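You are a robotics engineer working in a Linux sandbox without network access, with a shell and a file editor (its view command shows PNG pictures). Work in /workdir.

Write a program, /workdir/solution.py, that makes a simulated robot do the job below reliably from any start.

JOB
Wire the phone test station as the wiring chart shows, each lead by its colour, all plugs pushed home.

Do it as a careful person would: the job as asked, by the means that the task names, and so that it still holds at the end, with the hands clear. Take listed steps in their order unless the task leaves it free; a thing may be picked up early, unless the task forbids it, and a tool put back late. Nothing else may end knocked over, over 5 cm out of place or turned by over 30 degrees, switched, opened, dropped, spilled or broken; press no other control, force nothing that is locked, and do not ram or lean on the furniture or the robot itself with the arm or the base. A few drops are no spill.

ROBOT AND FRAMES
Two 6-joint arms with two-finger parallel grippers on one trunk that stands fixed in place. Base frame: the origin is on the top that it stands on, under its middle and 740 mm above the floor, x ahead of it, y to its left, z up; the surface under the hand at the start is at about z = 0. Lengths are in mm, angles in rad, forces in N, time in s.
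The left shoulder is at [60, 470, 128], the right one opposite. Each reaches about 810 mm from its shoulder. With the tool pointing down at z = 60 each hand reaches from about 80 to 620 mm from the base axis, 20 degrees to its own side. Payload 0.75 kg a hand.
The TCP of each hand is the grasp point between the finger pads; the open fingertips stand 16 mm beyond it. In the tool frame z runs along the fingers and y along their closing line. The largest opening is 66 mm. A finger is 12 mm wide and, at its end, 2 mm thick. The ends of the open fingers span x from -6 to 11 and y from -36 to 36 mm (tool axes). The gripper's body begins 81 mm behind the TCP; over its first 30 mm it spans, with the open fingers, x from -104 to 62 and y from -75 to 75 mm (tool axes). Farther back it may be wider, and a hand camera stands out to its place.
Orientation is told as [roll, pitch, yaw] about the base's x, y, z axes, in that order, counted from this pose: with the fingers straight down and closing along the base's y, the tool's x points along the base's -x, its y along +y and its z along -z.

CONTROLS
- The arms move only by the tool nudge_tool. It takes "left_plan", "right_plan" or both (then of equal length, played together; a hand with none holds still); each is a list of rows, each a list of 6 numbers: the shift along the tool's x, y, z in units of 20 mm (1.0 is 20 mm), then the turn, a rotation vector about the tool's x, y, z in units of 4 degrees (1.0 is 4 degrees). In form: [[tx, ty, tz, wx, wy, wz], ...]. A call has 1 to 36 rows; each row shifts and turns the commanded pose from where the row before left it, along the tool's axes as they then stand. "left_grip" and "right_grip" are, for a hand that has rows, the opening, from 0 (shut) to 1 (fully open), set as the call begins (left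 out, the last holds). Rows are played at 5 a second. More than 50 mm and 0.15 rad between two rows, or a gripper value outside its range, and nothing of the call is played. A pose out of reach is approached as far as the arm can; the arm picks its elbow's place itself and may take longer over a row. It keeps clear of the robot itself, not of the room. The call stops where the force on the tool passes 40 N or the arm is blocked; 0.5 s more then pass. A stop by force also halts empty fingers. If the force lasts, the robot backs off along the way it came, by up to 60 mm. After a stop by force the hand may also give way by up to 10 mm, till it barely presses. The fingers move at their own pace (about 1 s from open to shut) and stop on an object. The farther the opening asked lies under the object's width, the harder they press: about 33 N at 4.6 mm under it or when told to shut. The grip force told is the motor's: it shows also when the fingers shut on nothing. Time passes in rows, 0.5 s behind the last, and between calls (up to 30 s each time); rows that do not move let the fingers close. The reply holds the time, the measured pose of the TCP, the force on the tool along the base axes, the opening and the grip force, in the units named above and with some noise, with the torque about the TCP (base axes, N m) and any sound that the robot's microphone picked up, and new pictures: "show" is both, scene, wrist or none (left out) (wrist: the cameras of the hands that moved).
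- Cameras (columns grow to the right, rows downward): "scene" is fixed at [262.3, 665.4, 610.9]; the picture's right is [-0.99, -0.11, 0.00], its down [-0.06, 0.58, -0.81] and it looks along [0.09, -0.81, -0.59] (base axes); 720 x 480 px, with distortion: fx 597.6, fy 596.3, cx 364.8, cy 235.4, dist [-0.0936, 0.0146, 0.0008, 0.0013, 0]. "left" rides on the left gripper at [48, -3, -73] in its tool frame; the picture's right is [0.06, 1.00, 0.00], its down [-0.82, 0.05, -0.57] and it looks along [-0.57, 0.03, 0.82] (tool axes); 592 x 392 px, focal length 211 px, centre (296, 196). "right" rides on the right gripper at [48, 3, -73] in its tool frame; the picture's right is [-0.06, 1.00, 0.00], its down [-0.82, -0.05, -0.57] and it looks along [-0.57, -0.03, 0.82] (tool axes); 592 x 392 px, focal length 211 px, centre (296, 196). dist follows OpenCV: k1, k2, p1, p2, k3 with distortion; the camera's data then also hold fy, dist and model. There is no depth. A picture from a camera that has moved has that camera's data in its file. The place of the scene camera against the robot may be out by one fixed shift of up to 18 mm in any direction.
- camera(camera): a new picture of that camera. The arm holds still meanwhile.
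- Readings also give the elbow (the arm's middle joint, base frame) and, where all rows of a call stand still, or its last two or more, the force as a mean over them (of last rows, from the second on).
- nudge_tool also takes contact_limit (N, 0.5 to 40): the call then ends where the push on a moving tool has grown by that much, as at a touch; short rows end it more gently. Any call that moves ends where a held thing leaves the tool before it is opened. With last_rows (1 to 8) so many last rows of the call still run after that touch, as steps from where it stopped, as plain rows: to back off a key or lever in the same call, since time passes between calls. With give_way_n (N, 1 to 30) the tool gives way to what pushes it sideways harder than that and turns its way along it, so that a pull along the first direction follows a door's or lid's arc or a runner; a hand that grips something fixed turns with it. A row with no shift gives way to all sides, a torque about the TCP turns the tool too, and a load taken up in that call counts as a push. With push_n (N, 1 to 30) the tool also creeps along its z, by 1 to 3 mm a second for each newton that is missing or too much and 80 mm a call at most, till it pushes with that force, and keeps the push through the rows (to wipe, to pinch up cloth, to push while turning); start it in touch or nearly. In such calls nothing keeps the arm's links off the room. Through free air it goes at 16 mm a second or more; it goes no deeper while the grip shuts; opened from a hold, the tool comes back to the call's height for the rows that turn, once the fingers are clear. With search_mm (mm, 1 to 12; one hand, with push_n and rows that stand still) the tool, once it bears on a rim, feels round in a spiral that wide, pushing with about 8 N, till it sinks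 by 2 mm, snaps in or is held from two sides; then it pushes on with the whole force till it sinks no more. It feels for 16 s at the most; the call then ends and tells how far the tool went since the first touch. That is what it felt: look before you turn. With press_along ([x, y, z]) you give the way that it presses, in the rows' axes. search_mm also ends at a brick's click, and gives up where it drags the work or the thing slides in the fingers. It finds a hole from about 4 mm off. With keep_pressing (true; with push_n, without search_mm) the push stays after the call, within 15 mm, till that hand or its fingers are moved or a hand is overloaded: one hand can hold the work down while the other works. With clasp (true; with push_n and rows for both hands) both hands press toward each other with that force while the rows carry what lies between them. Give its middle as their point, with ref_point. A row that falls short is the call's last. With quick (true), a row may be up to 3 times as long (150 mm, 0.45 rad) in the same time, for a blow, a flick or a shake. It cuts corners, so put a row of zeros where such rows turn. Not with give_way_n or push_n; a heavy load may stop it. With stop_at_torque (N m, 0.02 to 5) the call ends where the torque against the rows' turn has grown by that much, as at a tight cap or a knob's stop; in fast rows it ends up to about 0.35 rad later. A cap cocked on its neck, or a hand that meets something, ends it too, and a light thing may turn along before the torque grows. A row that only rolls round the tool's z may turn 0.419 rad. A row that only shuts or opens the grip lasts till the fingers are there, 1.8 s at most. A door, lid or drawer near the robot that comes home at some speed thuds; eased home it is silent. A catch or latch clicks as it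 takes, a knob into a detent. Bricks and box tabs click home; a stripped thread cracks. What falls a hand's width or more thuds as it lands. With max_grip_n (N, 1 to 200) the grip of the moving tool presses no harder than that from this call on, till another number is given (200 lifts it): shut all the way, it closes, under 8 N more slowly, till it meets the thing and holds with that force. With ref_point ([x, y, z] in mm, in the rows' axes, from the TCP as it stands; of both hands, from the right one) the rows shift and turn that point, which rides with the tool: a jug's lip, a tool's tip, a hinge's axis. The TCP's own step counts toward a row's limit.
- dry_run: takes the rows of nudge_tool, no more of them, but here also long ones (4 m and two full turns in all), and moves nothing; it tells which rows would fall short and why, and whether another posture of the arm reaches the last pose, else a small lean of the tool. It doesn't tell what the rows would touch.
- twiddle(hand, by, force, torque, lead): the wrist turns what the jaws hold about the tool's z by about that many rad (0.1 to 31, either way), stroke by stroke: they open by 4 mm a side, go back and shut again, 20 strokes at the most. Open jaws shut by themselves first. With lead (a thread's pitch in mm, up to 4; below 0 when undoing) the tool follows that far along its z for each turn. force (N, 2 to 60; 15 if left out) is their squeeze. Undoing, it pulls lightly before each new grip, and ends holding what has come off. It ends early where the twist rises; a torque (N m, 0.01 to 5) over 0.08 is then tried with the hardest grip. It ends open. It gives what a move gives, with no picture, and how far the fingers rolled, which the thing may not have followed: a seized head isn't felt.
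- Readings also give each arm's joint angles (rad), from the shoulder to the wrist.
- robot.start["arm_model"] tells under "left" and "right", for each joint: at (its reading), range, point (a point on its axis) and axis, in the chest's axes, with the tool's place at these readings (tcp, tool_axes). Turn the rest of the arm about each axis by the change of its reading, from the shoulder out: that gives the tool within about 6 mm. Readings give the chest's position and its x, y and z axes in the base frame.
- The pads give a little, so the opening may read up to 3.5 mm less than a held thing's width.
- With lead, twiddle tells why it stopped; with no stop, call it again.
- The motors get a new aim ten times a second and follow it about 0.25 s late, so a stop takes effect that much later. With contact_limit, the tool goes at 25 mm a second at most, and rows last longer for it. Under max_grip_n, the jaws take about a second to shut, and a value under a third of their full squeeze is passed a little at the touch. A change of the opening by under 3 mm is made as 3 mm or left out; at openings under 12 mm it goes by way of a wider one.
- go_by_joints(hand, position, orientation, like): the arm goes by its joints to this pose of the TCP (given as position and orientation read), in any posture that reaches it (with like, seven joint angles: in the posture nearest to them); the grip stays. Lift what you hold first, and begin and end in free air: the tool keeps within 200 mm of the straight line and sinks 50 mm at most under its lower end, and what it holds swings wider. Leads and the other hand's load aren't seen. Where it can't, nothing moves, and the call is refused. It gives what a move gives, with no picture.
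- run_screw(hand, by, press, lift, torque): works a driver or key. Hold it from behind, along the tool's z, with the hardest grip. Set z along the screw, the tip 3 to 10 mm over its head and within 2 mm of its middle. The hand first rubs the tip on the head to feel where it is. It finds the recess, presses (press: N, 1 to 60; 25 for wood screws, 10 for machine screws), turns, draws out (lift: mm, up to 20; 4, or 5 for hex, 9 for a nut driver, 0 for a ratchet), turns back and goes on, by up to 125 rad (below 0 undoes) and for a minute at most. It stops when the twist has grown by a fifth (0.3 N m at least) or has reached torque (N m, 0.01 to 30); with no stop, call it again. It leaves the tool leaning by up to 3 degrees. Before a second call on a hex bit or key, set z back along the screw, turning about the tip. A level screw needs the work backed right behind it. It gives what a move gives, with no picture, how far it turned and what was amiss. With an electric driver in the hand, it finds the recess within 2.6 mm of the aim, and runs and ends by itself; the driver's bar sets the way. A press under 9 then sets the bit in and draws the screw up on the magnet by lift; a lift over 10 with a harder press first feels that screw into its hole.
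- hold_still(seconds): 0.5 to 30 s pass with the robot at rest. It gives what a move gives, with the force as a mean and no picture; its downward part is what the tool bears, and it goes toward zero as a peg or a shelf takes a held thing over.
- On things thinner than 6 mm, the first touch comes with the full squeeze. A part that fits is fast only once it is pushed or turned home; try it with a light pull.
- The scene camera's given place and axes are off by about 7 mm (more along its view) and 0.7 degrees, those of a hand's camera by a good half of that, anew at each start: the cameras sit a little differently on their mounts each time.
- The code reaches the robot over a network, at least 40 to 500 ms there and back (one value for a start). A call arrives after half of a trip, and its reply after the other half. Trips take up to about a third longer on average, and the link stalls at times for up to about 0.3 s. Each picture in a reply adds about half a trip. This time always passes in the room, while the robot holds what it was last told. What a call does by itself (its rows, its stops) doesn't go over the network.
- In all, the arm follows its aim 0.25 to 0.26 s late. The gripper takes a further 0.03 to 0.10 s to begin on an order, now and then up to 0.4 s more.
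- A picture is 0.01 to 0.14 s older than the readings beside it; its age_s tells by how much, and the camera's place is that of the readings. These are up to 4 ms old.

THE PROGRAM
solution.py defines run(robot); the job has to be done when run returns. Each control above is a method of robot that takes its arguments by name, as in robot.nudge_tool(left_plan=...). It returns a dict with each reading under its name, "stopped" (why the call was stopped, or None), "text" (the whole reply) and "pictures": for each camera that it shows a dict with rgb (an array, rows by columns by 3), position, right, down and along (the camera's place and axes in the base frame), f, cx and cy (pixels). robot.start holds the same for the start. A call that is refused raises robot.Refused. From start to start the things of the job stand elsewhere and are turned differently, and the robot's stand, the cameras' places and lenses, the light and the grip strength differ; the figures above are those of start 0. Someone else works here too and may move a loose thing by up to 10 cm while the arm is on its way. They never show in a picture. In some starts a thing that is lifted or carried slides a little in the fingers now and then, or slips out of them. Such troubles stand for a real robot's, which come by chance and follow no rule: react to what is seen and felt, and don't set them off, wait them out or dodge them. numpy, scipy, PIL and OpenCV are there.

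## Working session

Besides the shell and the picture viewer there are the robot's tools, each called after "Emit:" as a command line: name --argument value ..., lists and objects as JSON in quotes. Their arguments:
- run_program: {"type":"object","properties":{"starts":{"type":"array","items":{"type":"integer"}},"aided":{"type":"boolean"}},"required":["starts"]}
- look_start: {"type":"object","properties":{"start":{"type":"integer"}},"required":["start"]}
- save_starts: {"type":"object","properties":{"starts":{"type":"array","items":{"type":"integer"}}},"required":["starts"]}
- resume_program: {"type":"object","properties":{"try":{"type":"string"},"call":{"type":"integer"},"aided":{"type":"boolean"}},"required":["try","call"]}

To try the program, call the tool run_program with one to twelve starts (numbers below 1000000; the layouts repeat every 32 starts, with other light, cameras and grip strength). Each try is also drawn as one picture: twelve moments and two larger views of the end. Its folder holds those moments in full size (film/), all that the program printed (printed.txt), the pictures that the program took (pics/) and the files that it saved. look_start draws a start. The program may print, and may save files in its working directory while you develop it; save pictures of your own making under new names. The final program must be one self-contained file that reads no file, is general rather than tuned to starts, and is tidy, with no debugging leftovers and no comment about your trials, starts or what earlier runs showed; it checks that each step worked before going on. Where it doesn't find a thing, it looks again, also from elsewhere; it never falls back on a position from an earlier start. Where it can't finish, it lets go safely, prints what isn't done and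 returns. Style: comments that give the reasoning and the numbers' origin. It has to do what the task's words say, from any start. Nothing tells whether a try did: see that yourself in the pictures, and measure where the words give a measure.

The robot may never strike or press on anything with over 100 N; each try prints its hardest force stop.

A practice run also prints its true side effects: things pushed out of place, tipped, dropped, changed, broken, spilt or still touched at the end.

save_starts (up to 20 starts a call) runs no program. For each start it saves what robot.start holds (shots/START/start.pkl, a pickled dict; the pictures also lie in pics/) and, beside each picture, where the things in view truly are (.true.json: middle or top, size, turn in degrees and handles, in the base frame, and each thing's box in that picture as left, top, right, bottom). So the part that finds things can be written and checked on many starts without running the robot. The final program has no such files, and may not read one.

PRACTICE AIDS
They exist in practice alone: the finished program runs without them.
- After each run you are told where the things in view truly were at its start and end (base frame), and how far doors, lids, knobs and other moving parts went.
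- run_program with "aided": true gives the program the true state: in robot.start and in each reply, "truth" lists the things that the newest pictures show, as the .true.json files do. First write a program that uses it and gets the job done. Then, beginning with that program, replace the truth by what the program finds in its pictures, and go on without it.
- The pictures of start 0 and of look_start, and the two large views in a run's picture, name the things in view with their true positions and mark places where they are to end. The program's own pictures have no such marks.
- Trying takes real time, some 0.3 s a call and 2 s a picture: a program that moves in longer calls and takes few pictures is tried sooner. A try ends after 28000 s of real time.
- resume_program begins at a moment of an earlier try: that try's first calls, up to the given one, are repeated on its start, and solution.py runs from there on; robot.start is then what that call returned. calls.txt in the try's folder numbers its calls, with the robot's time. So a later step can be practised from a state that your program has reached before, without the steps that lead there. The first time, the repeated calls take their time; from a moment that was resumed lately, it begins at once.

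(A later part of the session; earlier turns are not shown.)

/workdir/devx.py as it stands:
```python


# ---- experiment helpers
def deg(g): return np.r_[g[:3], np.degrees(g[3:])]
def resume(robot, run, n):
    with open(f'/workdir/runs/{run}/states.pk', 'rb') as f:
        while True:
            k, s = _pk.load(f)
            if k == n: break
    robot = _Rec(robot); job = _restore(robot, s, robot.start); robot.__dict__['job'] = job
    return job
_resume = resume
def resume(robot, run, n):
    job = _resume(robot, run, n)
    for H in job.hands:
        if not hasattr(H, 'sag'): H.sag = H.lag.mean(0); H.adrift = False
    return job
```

View /workdir/view/a.png

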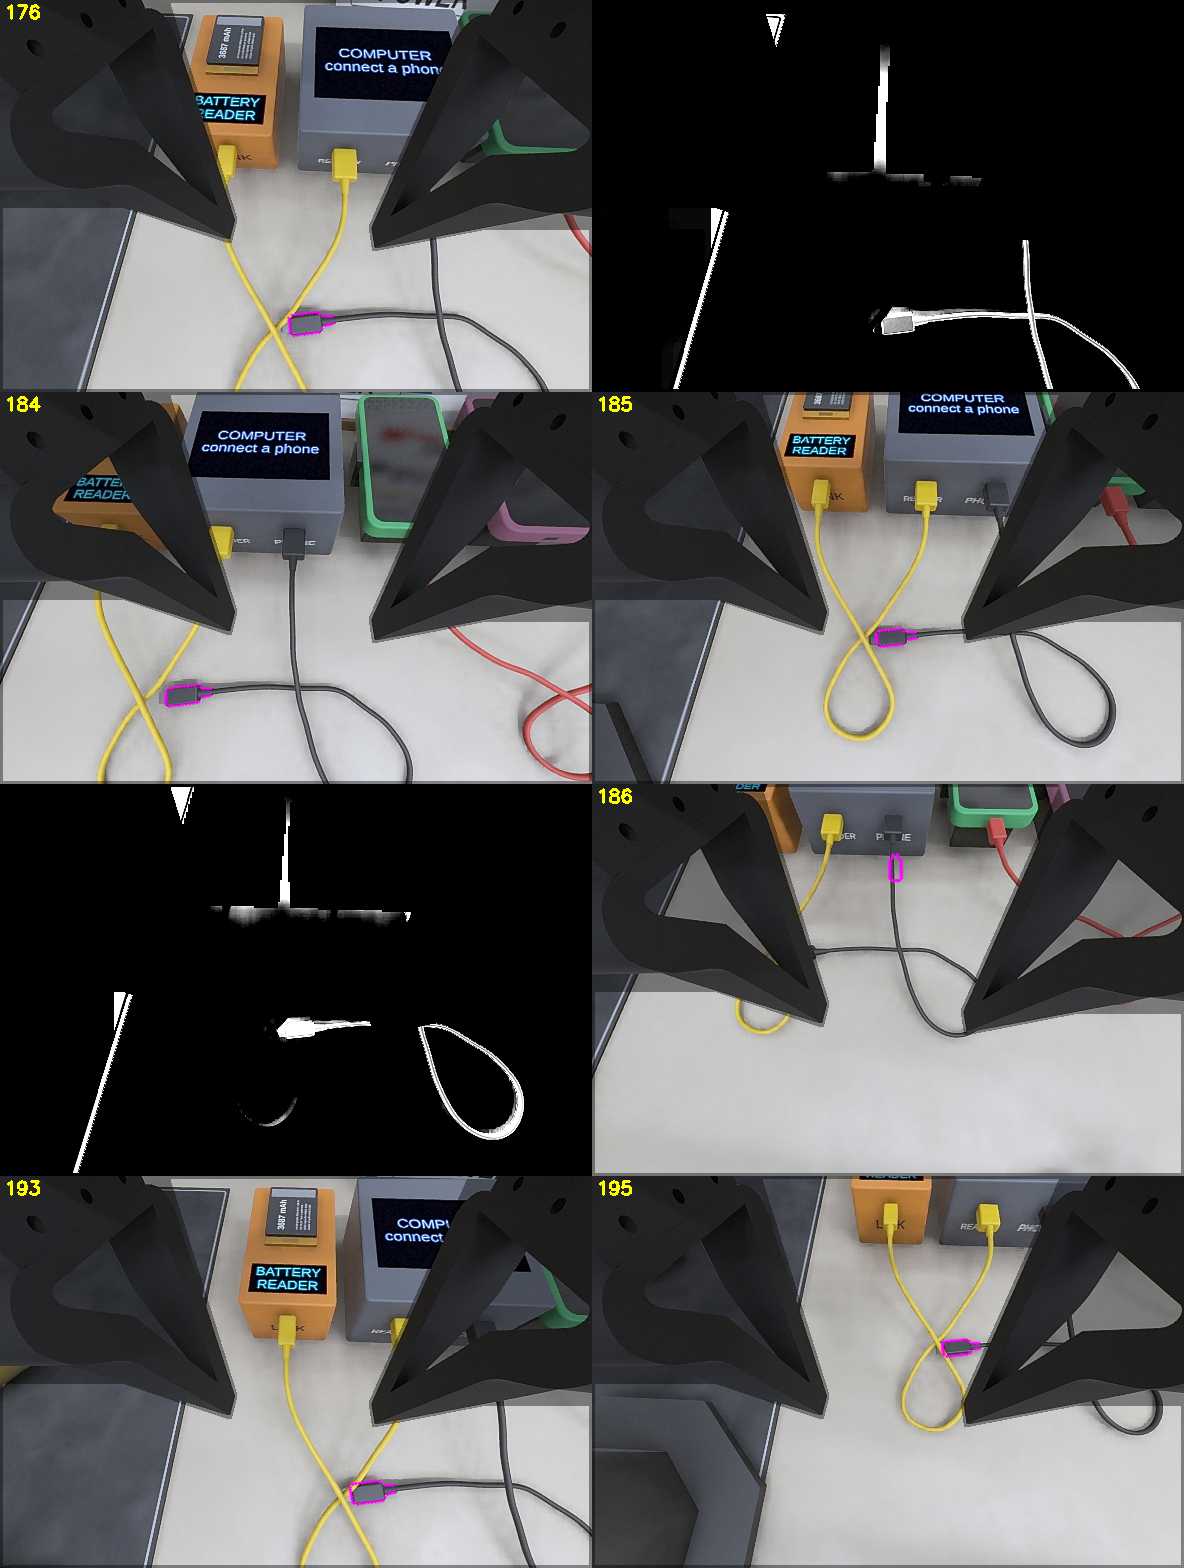

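```bash
cd /workdir && wc -l src/*.py dev.py devx.py && cat src/a_arm.py
```

```text
  184 src/a_arm.py
  180 src/b_shapes.py
   87 src/c_hand.py
  149 src/d_world.py
  261 src/e_plugs.py
   55 src/f_sockets.py
  139 src/g_rig.py
  356 src/h_job.py
    4 src/z_main.py
   62 dev.py
   17 devx.py
 1494 total
import copy

import cv2
import numpy as np
from scipy.spatial.transform import Rotation

# ---------------------------------------------------------------- geometry

FINGERS_DOWN = np.diag([-1.0, 1.0, -1.0])   # the tool's axes at orientation [0, 0, 0]


def turn(vector):
    return cv2.Rodrigues(np.asarray(vector, float))[0]


def turn_vector(matrix):
    return Rotation.from_matrix(matrix).as_rotvec()


def about_z(angle):
    return turn([0, 0, angle])


def tool_axes(heading, lean):
    """Fingers that close level, across `heading`, and point `lean` rad ahead of straight down."""
    return about_z(heading) @ turn([0, -lean, 0]) @ FINGERS_DOWN


def frame(axes, origin):
    pose = np.eye(4)
    pose[:3, :3], pose[:3, 3] = axes, origin
    return pose


def invert(pose):
    return frame(pose[:3, :3].T, -pose[:3, :3].T @ pose[:3, 3])


def apply(pose, points):
    return np.asarray(points, float) @ pose[:3, :3].T + pose[:3, 3]


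def shifted(pose, shift):
    return frame(pose[:3, :3], pose[:3, 3] + shift)


def along(distance):
    return shifted(np.eye(4), (distance, 0, 0))


def lattice(*ranges):
    """All points whose coordinates come from these ranges, as a list."""
    return np.stack(np.meshgrid(*ranges, indexing="ij"), -1).reshape(-1, len(ranges)).astype(float)


def gap(a, b):
    """Shift and turn, in base axes, that take pose a to pose b."""
    return np.r_[b[:3, 3] - a[:3, 3], turn_vector(b[:3, :3] @ a[:3, :3].T)]


def moved(pose, step):
    return frame(turn(step[3:]) @ pose[:3, :3], pose[:3, 3] + step[:3])


# ---------------------------------------------------------------- arms

class Arm:
    """One arm, moved in the frame of its own readings.

    Each joint is a soft spring with dry friction: it sags, and stops a nearly fixed angle short
    of its aim. So every aim is put that far beyond the goal, joint by joint, and the sag is
    learnt from where the joints come to rest.
    """

    JOINTS = [0, 1, 3, 4, 5, 6]     # the third of the seven listed joints is fixed
    FRICTION = np.array([4.5, 9.0, 7.5, 2.5, 2.0, 3.5]) / 1000      # half the dead band measured at each joint

    def __init__(self, robot, side):
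        self.robot, self.side = robot, side
        model = robot.start["arm_model"][side]
        chest = np.array(robot.start["chest position"])
        self.q0 = np.array(model["at"])[self.JOINTS]
        self.limits = np.array(model["range"])[self.JOINTS]
        self.points = np.array(model["point"])[self.JOINTS] + chest
        self.axes = np.array(model["axis"])[self.JOINTS]
        self.axes /= np.linalg.norm(self.axes, axis=1)[:, None]
        self.tool0 = frame(Rotation.from_matrix(np.transpose(model["tool_axes"])).as_matrix(),
                           np.array(model["tcp"]) + chest)
        self.sag = np.zeros(6)
        self.adrift = False         # whether the robot has moved the aim by itself
        self.heard = ""
        self.read(robot.start)
        self.aim = self.pose

    def read(self, reply):
        self.reply = reply
        axes = Rotation.from_euler("xyz", reply[self.side + "_orientation"]).as_matrix()
        self.pose = frame(axes @ FINGERS_DOWN, reply[self.side + "_position"])
        # The pose is told more finely than the joint angles, so these are worked out from it.
        told = np.array(reply[self.side + "_joint angles"])[self.JOINTS]
        self.q = self.inverse(self.pose, told)
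        if self.q is None:
            self.q = told
        self.opening = reply[self.side + "_gripper_width"]
        self.heard += str(reply.get("heard", ""))

    def forward(self, q):
        """The tool's pose and its Jacobian (shift, turn) at joint angles q."""
        link = np.eye(4)
        axes, points = np.empty((6, 3)), np.empty((6, 3))
        for j in range(6):
            axes[j], points[j] = link[:3, :3] @ self.axes[j], apply(link, self.points[j])
            spin = turn(self.axes[j] * (q[j] - self.q0[j]))
            link = link @ frame(spin, self.points[j] - spin @ self.points[j])
        tool = link @ self.tool0
        return tool, np.vstack([np.cross(axes, tool[:3, 3] - points).T, axes.T])

    def inverse(self, pose, q):
        """Joint angles near q for this pose, or None where it is out of reach."""
        q = np.array(q, float)
        for _ in range(40):
            tool, jacobian = self.forward(q)
            step = np.linalg.lstsq(jacobian, gap(tool, pose), rcond=None)[0]
            size = np.abs(step).max()
            q += step * min(1.0, 0.3 / max(size, 1e-9))
            if size < 1e-5:
                return q
        return None

    def rows(self, poses):
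        """nudge_tool rows that lead the aim through these poses."""
        rows = []
        for pose in poses:
            step = invert(self.aim) @ pose
            shift, spin = step[:3, 3], turn_vector(step[:3, :3])
            parts = int(max(np.linalg.norm(shift) / 49, np.linalg.norm(spin) / 0.147)) + 1
            for k in range(parts):
                rows.append([float(v) for v in np.r_[turn(-spin * k / parts) @ shift / 20,
                                                     np.degrees(spin) / 4] / parts])
            self.aim = pose
        return rows

    def plan(self, goals, pace):
        """Aims for straight lines through the goals, and the way each joint turns at the end."""
        aims, pose, q, way = [], self.pose, self.q, np.zeros(6)
        for goal in goals:
            step = gap(pose, goal)
            count = int(max(np.linalg.norm(step[:3]) / pace, np.linalg.norm(step[3:]) / 0.1)) + 1
            for k in range(1, count + 1):
                ahead = self.inverse(moved(pose, step * k / count), q)
                way = np.where(np.abs(ahead - q) > 0.0006, np.sign(ahead - q), way)
                q = ahead
                aims.append(self.forward(q + self.sag + way * self.FRICTION)[0])
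            pose = goal
        return aims, q, way

    def play(self, aims, grip=None, **options):
        rows = self.rows(aims)
        if grip is not None:
            options[self.side + "_grip"] = min(1.0, grip / 66.0)
        for first in range(0, len(rows), 36):
            last = first + 36 >= len(rows)
            given = options if last else {k: v for k, v in options.items() if k != "show"}
            self.read(self.robot.nudge_tool(**{self.side + "_plan": rows[first:first + 36]}, **given))
            if self.reply["stopped"]:
                self.aim, self.adrift = self.pose, False
                break
            self.adrift |= "push_n" in options
        return self.reply

    def move(self, *goals, pace=30.0, free=True, **options):
        """Goes through the goals. Where nothing is in the way, the sag is learnt."""
        before = self.q
        aims, goal, way = self.plan(goals, pace)
        self.play(aims + aims[-1:], **options)
        if free and not self.reply["stopped"]:
            short = goal - self.q
            if self.adrift or np.abs(short).max() > 0.05:
                self.aim, self.adrift = self.forward(self.q + self.sag + way * self.FRICTION)[0], False
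            else:
                # A joint that hasn't stirred tells something only if it should have.
                telling = ((self.q - before) * way > 0.002) | (short * way > 0)
                self.sag = np.clip(self.sag + 0.7 * short * telling, -0.05, 0.05)
        return self.reply
```

```bash
cd /workdir && cat src/g_rig.py src/z_main.py dev.py devx.py
```

```text
# ---------------------------------------------------------------- moving and looking

class Setback(Exception):
    """A step didn't work, and may be tried again."""


def heading_of(tool):
    return np.arctan2(-tool[0, 1], tool[1, 1])


class Rig:
    """Both hands, moved by their true poses. Only one at a time is out over the bench."""

    def __init__(self, robot):
        self.robot = robot
        self.hands = [Hand(robot, side) for side in ("left", "right")]
        self.world = World(self.hands)
        self.busy = None

    def posture(self, hand, pose):
        """The joint readings for a true pose of the tool, or None where the arm can't well take it."""
        wrist, shoulder = apply(pose, (0, 0, -200)), hand.points[1]
        # Upper arm and forearm are 606 mm together; the trunk is a pole of 45 mm radius at the origin.
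        reach = wrist[:2] - shoulder[:2]
        nearest = shoulder[:2] + reach * np.clip(-shoulder[:2] @ reach / (reach @ reach), 0, 1)
        if not 150 < np.linalg.norm(wrist - shoulder) < 585 or np.linalg.norm(nearest) < 110:
            return None
        bearing = np.arctan2(reach[1], reach[0])
        roll = (heading_of(pose) - bearing + np.pi) % (2 * np.pi) - np.pi
        q = self.world.reading(hand, pose, np.array([-hand.sign * bearing, 0.2, 1.5, 0, 1.3, hand.sign * roll]))
        if q is None or np.any(q < hand.limits[:, 0] + 0.08) or np.any(q > hand.limits[:, 1] - 0.08) or q[4] < 0.2:
            return None
        return q

    def clear(self, pose, opening):
        """Whether the gripper keeps off the devices and the trunk."""
        points = apply(pose, gripper_points(opening))
        for name, place in self.world.devices().items():
            local = apply(invert(place), points)
            if np.all((local > DEVICES[name].low - 2) & (local < DEVICES[name].high + 2), 1).any():
                return False
        return np.linalg.norm(points[:, :2], axis=1).min() > 70

    def reaches(self, hand, opening, *poses):
        return all(self.posture(hand, pose) is not None and self.clear(pose, opening) for pose in poses)

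    def passable(self, hand, poses):
        pose, q = self.world.tool(hand), hand.q
        for goal in poses:
            step = gap(pose, goal)
            count = int(max(np.linalg.norm(step[:3]) / 40, np.linalg.norm(step[3:]) / 0.2)) + 1
            for k in range(1, count + 1):
                q = self.world.reading(hand, moved(pose, step * k / count), q)
                if q is None or np.any(q < hand.limits[:, 0] + 0.03) or np.any(q > hand.limits[:, 1] - 0.03) or q[4] < 0.1:
                    return False
            pose = goal
        return True

    def go(self, hand, *poses, **options):
        """Moves the tool straight through true poses."""
        if not self.passable(hand, poses):
            raise Setback("the arm can't get there")
        goals, q = [], hand.q
        for pose in poses:
            q = self.world.reading(hand, pose, q)
            goals.append(hand.forward(q)[0])
        hand.move(*goals, **options)
        if hand.reply["stopped"]:
            raise Setback(hand.reply["stopped"])

    def settle(self, hand, pose, within, **options):
        """Goes to a pose, and again while friction leaves the tool too far to the side of it."""
        for _ in range(3):
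            self.go(hand, pose, **options)
            if np.linalg.norm(gap(self.world.tool(hand), pose)[:2]) < within:
                break

    def travel(self, hand, goal, height=110.0, **options):
        """Up, over and down to a pose, turning the way round that the wrist allows."""
        self.call(hand)
        here = self.world.tool(hand)
        ends = [shifted(pose, Z * max(0, height - pose[2, 3])) for pose in (here, goal)]
        spin = (heading_of(goal) - heading_of(here) + np.pi) % (2 * np.pi) - np.pi
        middle = (ends[0][:3, 3] + ends[1][:3, 3]) / 2
        routes = [[]] + [[frame(tool_axes(heading_of(here) + total / 2, 0.15), middle + Y * hand.sign * aside)]
                         for total in (spin, spin - np.sign(spin) * 2 * np.pi) for aside in (0, 50, 120)]
        for route in routes:
            poses = [ends[0], *route, ends[1], goal]
            if self.passable(hand, poses):
                return self.go(hand, *poses, **options)
        raise Setback("the arm can't get there")

    def call(self, hand):
        """Makes room for a hand: the other one goes to its own side."""
        other = self.busy
        if other not in (None, hand):
            self.travel(other, frame(tool_axes(0, 0.1), (290, 420 * other.sign, 220)), pace=45)
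        self.busy = hand

    def view(self, hand):
        if hand.side not in (hand.reply.get("pictures") or {}):
            hand.read(self.robot.camera(camera=hand.side))
        return hand.view()

    def look(self, hand):
        """Brings the map up to date with the hand's picture, and gives what it shows."""
        view = self.view(hand)
        self.world.observe(hand, view)
        return Sight(view, self.world.camera(hand), self.world.devices())

    def look_down(self, spot, hands):
        """Looks at a spot from as nearly above it as one of these hands can. Where that isn't
        possible, it looks from behind: most cables run that way, so their height misleads least."""
        for asides in ((0, 35), (70, 110, 160)):
            for hand in hands:
                for aside in asides:
                    for lean, ahead in ((-0.3, -15), (-0.55, 30), (-0.1, -45), (0.1, -75), (0.3, -110), (-0.7, 70)):
                        axes, eye = tool_axes(0, lean), np.array([spot[0] + ahead, spot[1] + aside * hand.sign, 180])
                        pose = frame(axes, eye - axes @ hand.mount[:3, 3])
                        if self.reaches(hand, 66, pose):
                            self.travel(hand, pose, pace=45, grip=66, show="wrist")
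                            return self.look(hand)
        return None

    def survey(self):
        """Each hand finds its camera's mount over the bare bench, and then the station."""
        for hand in self.hands[::-1]:
            for x, y in ((190, 170), (170, 100), (220, 260)):
                self.travel(hand, frame(tool_axes(0, -0.35), (x, y * hand.sign, 175)), pace=45, grip=66, show="wrist")
                if hand.find_mount() > 0.6:
                    break
            for x, y, z, lean in ((260, 130, 290, 0.55), (300, 80, 300, 0.45), (220, 160, 300, 0.6)):
                self.travel(hand, frame(tool_axes(0, lean), (x, y * hand.sign, z)), pace=45, show="wrist")
                if self.world.survey(hand, hand.view()):
                    break
            else:
                raise Setback("the station isn't to be seen")


def run(robot):
    Job(robot).run()


# ---- development only
import pickle as _pk, time as _tm, traceback as _tb
np.set_printoptions(suppress=True, precision=1, linewidth=220)
_nf = None
def note(*w):
    global _nf
    if _nf is None: _nf = open('notes.txt', 'w')
    print(*w, file=_nf, flush=True)
class _Rec:
    def __init__(s, r):
        s._r = r; s.start = r.start; s.Refused = r.Refused; s._f = open('log.pk', 'wb'); s.n = 0
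        s._put('start', {}, r.start)
    def _put(s, n, k, o):
        o = dict(o)
        o['pictures'] = {c: {**p, 'rgb': cv2.imencode('.png', p['rgb'])[1]} for c, p in (o.get('pictures') or {}).items()}
        _pk.dump((n, k, o), s._f); s._f.flush()
    def __getattr__(s, n):
        def f(**k):
            o = getattr(s._r, n)(**k); s.n += 1; s._put(n, k, o); return o
        return f
_run = run
def run(robot):
    _run(_Rec(robot))
_Job_init = Job.__init__
def _init(self, robot):
    _Job_init(self, robot); robot.__dict__['job'] = self
Job.__init__ = _init
def _state(job):
    simple = lambda o: {k: copy.deepcopy(v) for k, v in o.__dict__.items() if k not in ('robot', 'reply')}
    plug = lambda p: p and (p.colour, p.kind.name, p.pose)
    return dict(world=simple(job.world), hands=[simple(h) for h in job.hands], busy=job.busy and job.busy.side, held=plug(job.held),
                seen=[plug(p) for p in job.seen.values()], home={s.name: c for s, c in job.home.items()},
                places={n: s.place for n, s in SOCKETS.items()})
def _restore(robot, d, reply):
    job = Job.__new__(Job); job.robot = robot; job.hands = []
    for h in d['hands']:
        H = Hand.__new__(Hand); H.__dict__.update(h); H.robot = robot; H.reply = reply; job.hands.append(H)
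    job.world = World(job.hands); job.world.__dict__.update(d['world'])
    plug = lambda p: p and Plug(p[0], WIDE if p[1] == 'wide' else NARROW, p[2])
    job.busy = {h.side: h for h in job.hands}.get(d['busy']); job.held = plug(d['held']); job.mirages = []
    job.seen = {(p.colour, p.kind): p for p in map(plug, d['seen'])}; job.home = {SOCKETS[n]: c for n, c in d['home'].items()}
    for n, p in d['places'].items(): SOCKETS[n].place = p
    return job
def _getattr(s, n):
    def f(**k):
        # the state as it stands after the last reply was worked in; only the aim is already that of this call
        if 'job' in s.__dict__:
            st = _state(s.job)
            for h, H in zip(st['hands'], s.job.hands):
                h['next_aim'] = h['aim']
                h['aim'] = getattr(H, '_aim0', h['aim']) if H.side + '_plan' in k else h['aim']
            with open('states.pk', 'ab') as g: _pk.dump((s.n, st), g)
        o = getattr(s._r, n)(**k); s.n += 1; s._put(n, k, o); return o
    return f
_Rec.__getattr__ = _getattr
_rows = Arm.rows
def _rows2(self, poses):
    self._aim0 = self.aim
    return _rows(self, poses)
Arm.rows = _rows2


# ---- experiment helpers
def deg(g): return np.r_[g[:3], np.degrees(g[3:])]
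def resume(robot, run, n):
    with open(f'/workdir/runs/{run}/states.pk', 'rb') as f:
        while True:
            k, s = _pk.load(f)
            if k == n: break
    robot = _Rec(robot); job = _restore(robot, s, robot.start); robot.__dict__['job'] = job
    return job
_resume = resume
def resume(robot, run, n):
    job = _resume(robot, run, n)
    for H in job.hands:
        if not hasattr(H, 'sag'): H.sag = H.lag.mean(0); H.adrift = False
    return job
```

```bash
cd /workdir && cat src/h_job.py
```

```text
# ---------------------------------------------------------------- the job

# The wiring chart: each lead's wide and narrow end.
WIRING = {"yellow": ("computer READER", "battery reader LINK"),
          "blue": ("charger POWER", "meter IN"),
          "red": ("meter OUT", "green phone"),
          "black": ("computer PHONE", "pink phone")}


class Grip:
    """How a hand takes a lead. `place` is where the fingertips meet the bench, in the frame of
    the plug's foot: beside the body, or else beside the cable."""

    def __init__(self, hand, lean, kind, place=None):
        self.hand, self.lean, self.on_body = hand, lean, place is None
        self.place = along(-11) if self.on_body else place
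        self.width = kind.width if self.on_body else CABLE
        self.opening = self.width + (12 if self.on_body else 9)

    def pose(self, plug, height=0.0):
        """The tool's pose. The tip's lowest corner is 4 mm behind the middle of its edge."""
        axes = tool_axes(0, self.lean)
        return plug.foot @ self.place @ frame(axes, (-4, 0, height) - axes @ (TIP_NEAR * [1, 0, 1]))


def trail_places(plug, trail):
    """Frames along the cable that face the plug, in the frame of its foot."""
    points = apply(invert(plug.foot), trail) * [1, 1, 0]
    return [frame(about_z(np.arctan2(*(ahead - behind)[1::-1])), point)
            for ahead, point, behind in zip(points, points[1:], points[2:])]


class Job(Rig):
    def __init__(self, robot):
        super().__init__(robot)
        self.seen = {}          # (colour, kind): the plug as last seen lying on the bench
        self.mirages = []       # things that were taken for plugs, and weren't
        self.home = {}          # socket: the colour of the plug that is in it
        self.held = None        # the plug that the busy hand has, in the tool's frame

    def mouth(self, socket):
        return self.world.station @ socket.place

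    # ------------------------------------------------------------ finding a plug

    def remember(self, sight, colour):
        """Notes the loose plugs of this colour, and those of leads that haven't been seen yet."""
        eye = sight.camera[:3, 3]
        for lead, names in WIRING.items():
            kinds = [SOCKETS[name].kind for name in names if SOCKETS[name] not in self.home]
            if not kinds or lead != colour and any((lead, kind) in self.seen for kind in kinds):
                continue
            seated = [apply(self.mouth(socket), (-12, 0, 0)) for socket in self.home if self.home[socket] == lead]
            for plug in sight.find(lead, kinds)[::-1]:
                ray = (plug.middle - eye) / np.linalg.norm(plug.middle - eye)
                note("      saw", lead, plug.kind.name, plug.middle[:2].round(), round(np.degrees(plug.heading)), round(plug.merit, 2)) if plug.merit > 0.3 else 0
                if plug.merit > 0.42 and all(np.linalg.norm(np.cross(spot - eye, ray)) > 14 for spot in seated) \
                        and all(other.colour != lead or np.linalg.norm(other.middle - plug.middle) > 12 for other in self.mirages):
                    self.seen[lead, plug.kind] = plug

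    def locate(self, colour, socket, near):
        """Looks down on the plug: where it was last seen, or else all over the bench from `near` outward."""
        key = colour, socket.kind
        spots = lattice(np.arange(self.world.state[0] - 80, 0, -110), np.arange(-420, 421, 140), [0])
        spots = sorted(spots, key=lambda spot: np.linalg.norm((spot - near) * [1.5, 1, 0]))
        spots.insert(0, near)
        for _ in range(len(spots) + 8):
            hint = self.seen.pop(key, None)
            if hint is None and not spots:
                break
            spot = spots.pop(0) if hint is None else hint.middle
            grip = hint and self.direct_grip(hint, socket)
            sight = self.look_down(spot, sorted(self.hands, key=lambda hand: -spot[1] * hand.sign - 40 * (hand is self.busy)
                                                - 999 * bool(grip and grip.hand is hand)))
            if sight:
                note("   look", self.robot.n, self.busy.side, spot[:2].round(), self.world.fit)
                self.remember(sight, colour)
                if key in self.seen and np.linalg.norm((self.seen[key].middle - spot) * [0.6, 1, 0]) < 35:
                    return sight, self.seen.pop(key)
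        raise Setback("the plug isn't to be seen")

    # ------------------------------------------------------------ choosing a grip

    def can_hold(self, grip, plug, heights=(0, 55)):
        return self.reaches(grip.hand, grip.opening, *(grip.pose(plug, height) for height in heights))

    def direct_grip(self, plug, socket):
        """A grip with which one hand can both pick the plug up and push it in. At these leans
        the fingers stay clear of the device's front, and the camera sees the socket."""
        seated = plug.at(self.mouth(socket))
        for hand in sorted(self.hands, key=lambda hand: -seated.middle[1] * hand.sign):
            for lean in (0.5, 0.6, 0.7, 0.38, 0.25):
                grip = Grip(hand, lean, plug.kind)
                if self.can_hold(grip, plug) and self.can_hold(grip, seated, (0, 40)):
                    return grip
        return None

    def crossed(self, sight, clutter, place, back, front, half):
        """About how many mm2 of other cables lie on or hang over a rectangle of the bench.
        Plugged leads sag from the sockets' height to the bench within some 150 mm."""
        top = np.interp(self.world.state[0] - place[0, 3], (50, 170), (42, 10))
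        spots = lattice(np.arange(back, front + 0.1), np.arange(-half, half + 0.1), np.arange(2, top, 4))
        return np.mean(sight.read(clutter, apply(place, spots))) * (front - back) * 2 * half

    def shifting_grip(self, sight, clutter, plug, trail, socket, shun):
        """The grip on body or cable that other cables hinder least. `shun` are places that failed."""
        options = []
        for place in [None] + trail_places(plug, trail)[1:]:
            grip = Grip(None, 0, plug.kind, place)
            spot = plug.foot @ grip.place
            cost = self.crossed(sight, clutter, spot, -8, 9, grip.opening / 2 + 1.5) \
                + 0.2 * self.crossed(sight, clutter, spot, -14, 14, grip.opening / 2 + 7) \
                + 0.1 * np.linalg.norm(grip.place[:2, 3]) + 60 * sum(np.linalg.norm(spot[:2, 3] - old) < 14 for old in shun)
            options.append((cost, place))
        hands = sorted(self.hands, key=lambda hand: -(plug.middle[1] + self.mouth(socket)[1, 3] / 2) * hand.sign)
        for cost, place in sorted(options, key=lambda option: option[0]):
            for hand in hands:
                for lean in (0.3, 0.1, 0.5, -0.1) if place is None else (0.05, 0.25, -0.15, 0.45):
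                    grip = Grip(hand, lean, plug.kind, place)
                    if self.can_hold(grip, plug):
                        note("   shift grip", hand.side, lean, grip.place[:2, 3].round(), round(cost, 1), len(trail))
                        return grip
        raise Setback("no hand can take the lead where it lies")

    def free_spot(self, sight, grip, plug, socket):
        """Where to lay the plug down, clear of cables, so that it can be taken to its socket."""
        mouth = self.mouth(socket)[:3, 3]
        spots = lattice(mouth[0] - np.arange(55, 260, 15), np.arange(-390, 391, 15), (0, -0.4, 0.4, -0.8, 0.8))
        for other, colour in self.home.items():
            if colour == plug.colour:
                # The cable is 380 mm long, and needs some of that to bend.
                spots = spots[np.linalg.norm(spots[:, :2] - self.mouth(other)[:2, 3], axis=1) < 250]
        costs = (np.linalg.norm(spots[:, :2] - plug.pose[:2, 3], axis=1) + 50 * np.abs(spots[:, 2])
                 + np.linalg.norm(spots[:, :2] - (mouth - 110 * X)[:2], axis=1)) / 2
        places = [plug.at(frame(about_z(heading), (x, y, plug.kind.height / 2))) for x, y, heading in spots]

        def best(costs):
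            stopgap = None
            for k in np.argsort(costs):
                if self.can_hold(grip, places[k]):
                    # The plug won't come to rest quite where it is put.
                    if all(self.direct_grip(places[k].at(shifted(places[k].pose, Y * aside)), socket) for aside in (-15, 15)):
                        return places[k]
                    stopgap = stopgap or places[k]
            if stopgap is None:
                raise Setback("there is no room to lay the plug down")
            return stopgap

        spot = best(costs)
        if np.linalg.norm(spot.middle - plug.middle) > 60:
            sight = self.look_down(spot.middle, [grip.hand]) or sight
        area = lattice(np.arange(-54, 22, 3), np.arange(-33, 34, 3), [5])
        weights = np.minimum(1, np.exp((14 - np.hypot(area[:, 1], np.maximum(np.abs(area[:, 0] + 12) - 14, 0))) / 8))
        points = np.array([apply(place.pose, area * [1, 1, 0]) for place in places])
        doubt = np.where(np.linalg.norm(points - sight.camera[:3, 3], axis=-1) < 290,
                         0.15 * (1 - sight.read(sight.bench, points)), 0.15)
        return best(costs + 10 * (sight.read(sight.clutter(), points) + doubt) @ weights)

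    # ------------------------------------------------------------ picking up and laying down

    def pick(self, grip, plug, pull):
        """Takes the lead from the bench, draws it back by `pull` from under other cables, and lifts it."""
        hand = grip.hand
        self.travel(hand, grip.pose(plug, 55), pace=40, grip=66, show="wrist")
        sight = self.look(hand)
        before = plug  # DEV
        plug = sight.track(plug, 14, 0.3)
        note("   hover", self.robot.n, round(plug.merit, 2), gap(before.pose, plug.pose) * [1, 1, 1, 57, 57, 57], self.world.fit)
        if plug.merit < 0.3:
            raise Setback("the plug isn't where it was")
        if not grip.on_body:
            places = trail_places(plug, sight.trail(plug)) + [shifted(grip.place, 8 * Z)]
            nearest = min(places, key=lambda place: np.linalg.norm(place[:3, 3] - grip.place[:3, 3]))
            grip.place = frame(grip.place[:3, :3], nearest[:3, 3] * [1, 1, 0])
        self.go(hand, *[grip.pose(plug, 52)] * 3, grip=grip.opening)
        if grip.on_body:
            self.go(hand, grip.pose(plug, 17), pace=12, show="wrist")
            before = plug  # DEV
            plug = self.look(hand).track(plug, 6, 1.0)
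            note("   close", self.robot.n, round(plug.merit, 2), gap(before.pose, plug.pose) * [1, 1, 1, 57, 57, 57])
            if plug.merit < 0.25:
                raise Setback("the plug isn't between the fingers")
        self.settle(hand, grip.pose(plug, 12), 2.0, pace=12)

        # The fingertips are set on the bench, so that they reach as far down the sides as they can.
        goal = grip.pose(plug)
        self.go(hand, grip.pose(plug, -2.5), pace=6, free=False)
        high = self.world.tool(hand)[2, 3] - goal[2, 3]
        note("   down", gap(goal, self.world.tool(hand))[:3])
        if high > 1.0:
            hand.play([shifted(hand.aim, -Z * min(high + 1, 5))] * 2)
        hand.play([hand.aim] * 5, grip=0, show="wrist" if grip.on_body else "none")
        note("   shut", self.robot.n, hand.opening, gap(goal, self.world.tool(hand))[:3])
        if grip.on_body and hand.opening < 1:
            self.mirages.append(plug)
        self.check_grip(grip)
        lying = plug.foot @ shifted(np.eye(4), Z * plug.kind.height / 2)
        beyond = (invert(lying) @ self.world.tool(hand) - invert(lying) @ goal)[0, 3]
        self.held = plug.at(invert(goal) @ lying @ along(-beyond))
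        if grip.on_body:
            self.refit(grip, np.diag([3, 0.5, 0.4, 0.01, 0.03, 0.01]), lattice(np.arange(-7, 7.1), [0], [0]))

        here, back = self.world.tool(hand), -(plug.foot @ grip.place)[:3, 0]
        while pull > 8 and not self.reaches(hand, 0, shifted(here, pull * back + 10 * Z)):
            pull *= 0.8
        self.go(hand, shifted(here, 4 * Z), shifted(here, pull * back + 12 * Z), shifted(here, pull * back + 55 * Z),
                pace=15, show="wrist" if grip.on_body else "none")
        self.check_grip(grip)
        if grip.on_body:
            self.check_free(grip)

    def check_grip(self, grip):
        """The opening tells a plug from its cable, and from a plug with another cable beside it.
        The pads give by up to 3.5 mm."""
        if not max(grip.width - 3.8, 0.8) < grip.hand.opening < grip.width + 0.6:
            raise Setback(f"the fingers are {grip.hand.opening} mm apart on a thing {grip.width} mm wide")

    def check_free(self, grip):
        """A cable that has come up between the fingers lies on the plug's top."""
        sight, kind = Sight(self.view(grip.hand), self.world.camera(grip.hand), {}), self.held.kind
        top = lattice(np.arange(2 - kind.length, -1), np.arange(1.5, kind.width - 1) - kind.width / 2, [kind.height / 2])
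        top = apply(self.world.tool(grip.hand) @ self.held.pose, top)
        top = top[sight.view.sees(sight.pixels(top))]
        share = np.mean(sight.read(np.float32(sight.foreign(self.held.colour)), top)) if len(top) else 0.0
        note("   free", self.robot.n, len(top), round(share, 2))
        if share > 0.2:
            raise Setback("another cable lies on the plug")

    def refit(self, grip, doubt=None, shifts=None):
        """Fits the held plug to the picture. Without `doubt` it looks for a slip between the pads,
        but not along the line of sight, where the picture tells too little."""
        hand, held = grip.hand, self.held
        self.check_grip(grip)
        sight = Sight(self.view(hand), hand.mount, {})
        if doubt is None:
            ray = apply(invert(held.pose), hand.mount[:3, 3]) + 10 * X
            ray = ray * [1, 0, 1] / np.hypot(ray[0], ray[2])
            doubt = np.diag([0, 0.5, 0, 0.01, 0.06, 0.01])
            doubt[0, :3], doubt[2, :3] = 0.2 * ray, 3 * np.cross(ray, Y)
            shifts = np.outer(np.arange(-7, 7.1, 0.7), np.cross(ray, Y))
        fits = [sight.fit(sight.view, held, doubt, (4, 3, 2, 2), first) for first in (held, sight.slide(sight.view, held, shifts))]
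        best = max(fits, key=lambda fit: fit.merit + 0.1 * (fit is fits[0]))
        note("   held", self.robot.n, [round(float(f.merit), 2) for f in fits], gap(np.eye(4), invert(held.pose) @ best.pose) * [1, 1, 1, 57, 57, 57], hand.opening)
        if best.merit > 0.6:
            self.held = best

    def let_go(self, hand):
        self.held = None
        hand.play([hand.aim] * 3, grip=min(hand.opening + 12, 66))
        here = self.world.tool(hand)
        self.go(hand, shifted(here, 45 * Z - 10 * here[:3, 2]), pace=15)

    def lay_down(self, hand, spot):
        goal = spot.pose @ invert(self.held.pose)
        self.travel(hand, shifted(goal, 15 * Z), 85)
        self.go(hand, shifted(goal, Z), pace=7, free=False)
        self.let_go(hand)
        self.seen[spot.colour, spot.kind] = spot

    def recover(self):
        """Lays down what is held, a little way from the station, and lifts the open hand."""
        hand = self.busy
        try:
            if self.held:
                here = self.world.tool(hand)
                plug = self.held.at(here @ self.held.pose)
                here = shifted(here, -X * np.clip(plug.pose[0, 3] + 55 - self.world.state[0], 0, 55))
                self.go(hand, here, shifted(here, Z * (1 - plug.foot[2, 3])), pace=12, free=False)
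        except Setback:
            pass
        try:
            if self.world.tool(hand)[2, 3] < 75 or hand.opening < 20:
                self.let_go(hand)
        except Setback:
            hand.play([shifted(hand.aim, 40 * Z)] * 2)

    # ------------------------------------------------------------ plugging in

    def insert(self, grip, socket):
        hand, nose = grip.hand, socket.kind.nose

        def before(distance):
            return self.mouth(socket) @ along(-nose - distance) @ invert(self.held.pose)

        def aim():
            sight = self.look(hand)
            self.refit(grip)
            found = socket.find(sight.view, sight.camera, self.mouth(socket))
            note("   socket", round(socket.score, 2), self.world.fit, None if found is None else gap(self.mouth(socket), found)[:3])
            if found is not None:
                socket.place = invert(self.world.station) @ found

        self.travel(hand, before(40), 90, show="wrist")
        aim()
        hand.heard = ""
        for _ in range(3):
            self.go(hand, before(16), pace=10, show="wrist")
            aim()
            # The last stretch is always gone forward, so that no joint has to turn back in the push.
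            for _ in range(3):
                self.go(hand, before(9), before(3.5), pace=4)
                off = apply(invert(self.mouth(socket)) @ self.world.tool(hand) @ self.held.pose, (nose, 0, 0))
                note("   nose", off)
                if np.hypot(*off[1:]) < 1.5:
                    break
            self.check_grip(grip)
            reply = hand.play([hand.aim] * 3, push_n=27, search_mm=4, press_along=self.held.pose[:3, 0].tolist())
            note("   push", self.robot.n, gap(np.eye(4), invert(self.mouth(socket)) @ self.world.tool(hand) @ self.held.pose) * [1, 1, 1, 57, 57, 57], hand.heard, reply.get(f"the {hand.side} tool went since the first touch"), (reply["stopped"] or "")[:80])
            if "snap" in hand.heard:
                self.home[socket] = self.held.colour
                return self.let_go(hand)
        raise Setback("the plug doesn't go in")

    def connect(self, colour, socket):
        """Finds the plug, frees it or passes it to the other hand if need be, and pushes it home."""
        near, shun, shifts = self.mouth(socket)[:3, 3] - 110 * X, [], 0
        for _ in range(8):
            grip = None
            try:
                sight, plug = self.locate(colour, socket, near)
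                near, kind, trail = plug.middle, plug.kind, sight.trail(plug)
                clutter = sight.clutter(plug, trail)
                crossed = self.crossed(sight, clutter, plug.foot, -kind.length - 3, kind.nose, kind.width / 2 + 7)
                grip = self.direct_grip(plug, socket)
                note(self.robot.n, colour, socket.name, plug.middle[:2].round(), round(np.degrees(plug.heading)), "merit", round(plug.merit, 2), "crossed", round(crossed), grip and (grip.hand.side, grip.lean))
                body = (plug.foot @ along(-11))[:2, 3]
                if grip and crossed < 12 + 15 * shifts and all(np.linalg.norm(body - old) > 14 for old in shun):
                    self.pick(grip, plug, 6)
                    return self.insert(grip, socket)
                grip = self.shifting_grip(sight, clutter, plug, trail, socket, shun)
                spot = self.free_spot(sight, grip, plug, socket)
                note("   spot", spot.middle[:2].round(), round(np.degrees(spot.heading)))
                self.pick(grip, plug, np.linalg.norm(grip.place[:2, 3]) + kind.nose + 8 if crossed > 5 else 6)
                self.lay_down(grip.hand, spot)
                shifts += 1
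            except Setback as setback:
                note("SETBACK", self.robot.n, setback)
                if grip and self.world.tool(self.busy)[2, 3] < 30 and self.held is None:
                    shun.append((plug.foot @ grip.place)[:2, 3])
                if self.held:
                    near = (self.world.tool(self.busy) @ self.held.pose)[:3, 3]
                self.recover()

    def run(self):
        self.survey()
        # The short leads go first, as their loops keep to the ends of the row. Of the long ones,
        # the first is the one that has to change hands, while the bench's middle is still bare.
        order = ["yellow", "blue"] + ["black", "red"][::1 if self.world.state[1] < -15 else -1]
        for colour in order:
            # The end that has the shorter way goes first, and so drags the other one least.
            for name in WIRING[colour][::-1 if colour == "blue" else 1]:
                self.connect(colour, SOCKETS[name])
        self.call(None)
        print("home", len(self.home), "calls", self.robot.n)  # DEV
```

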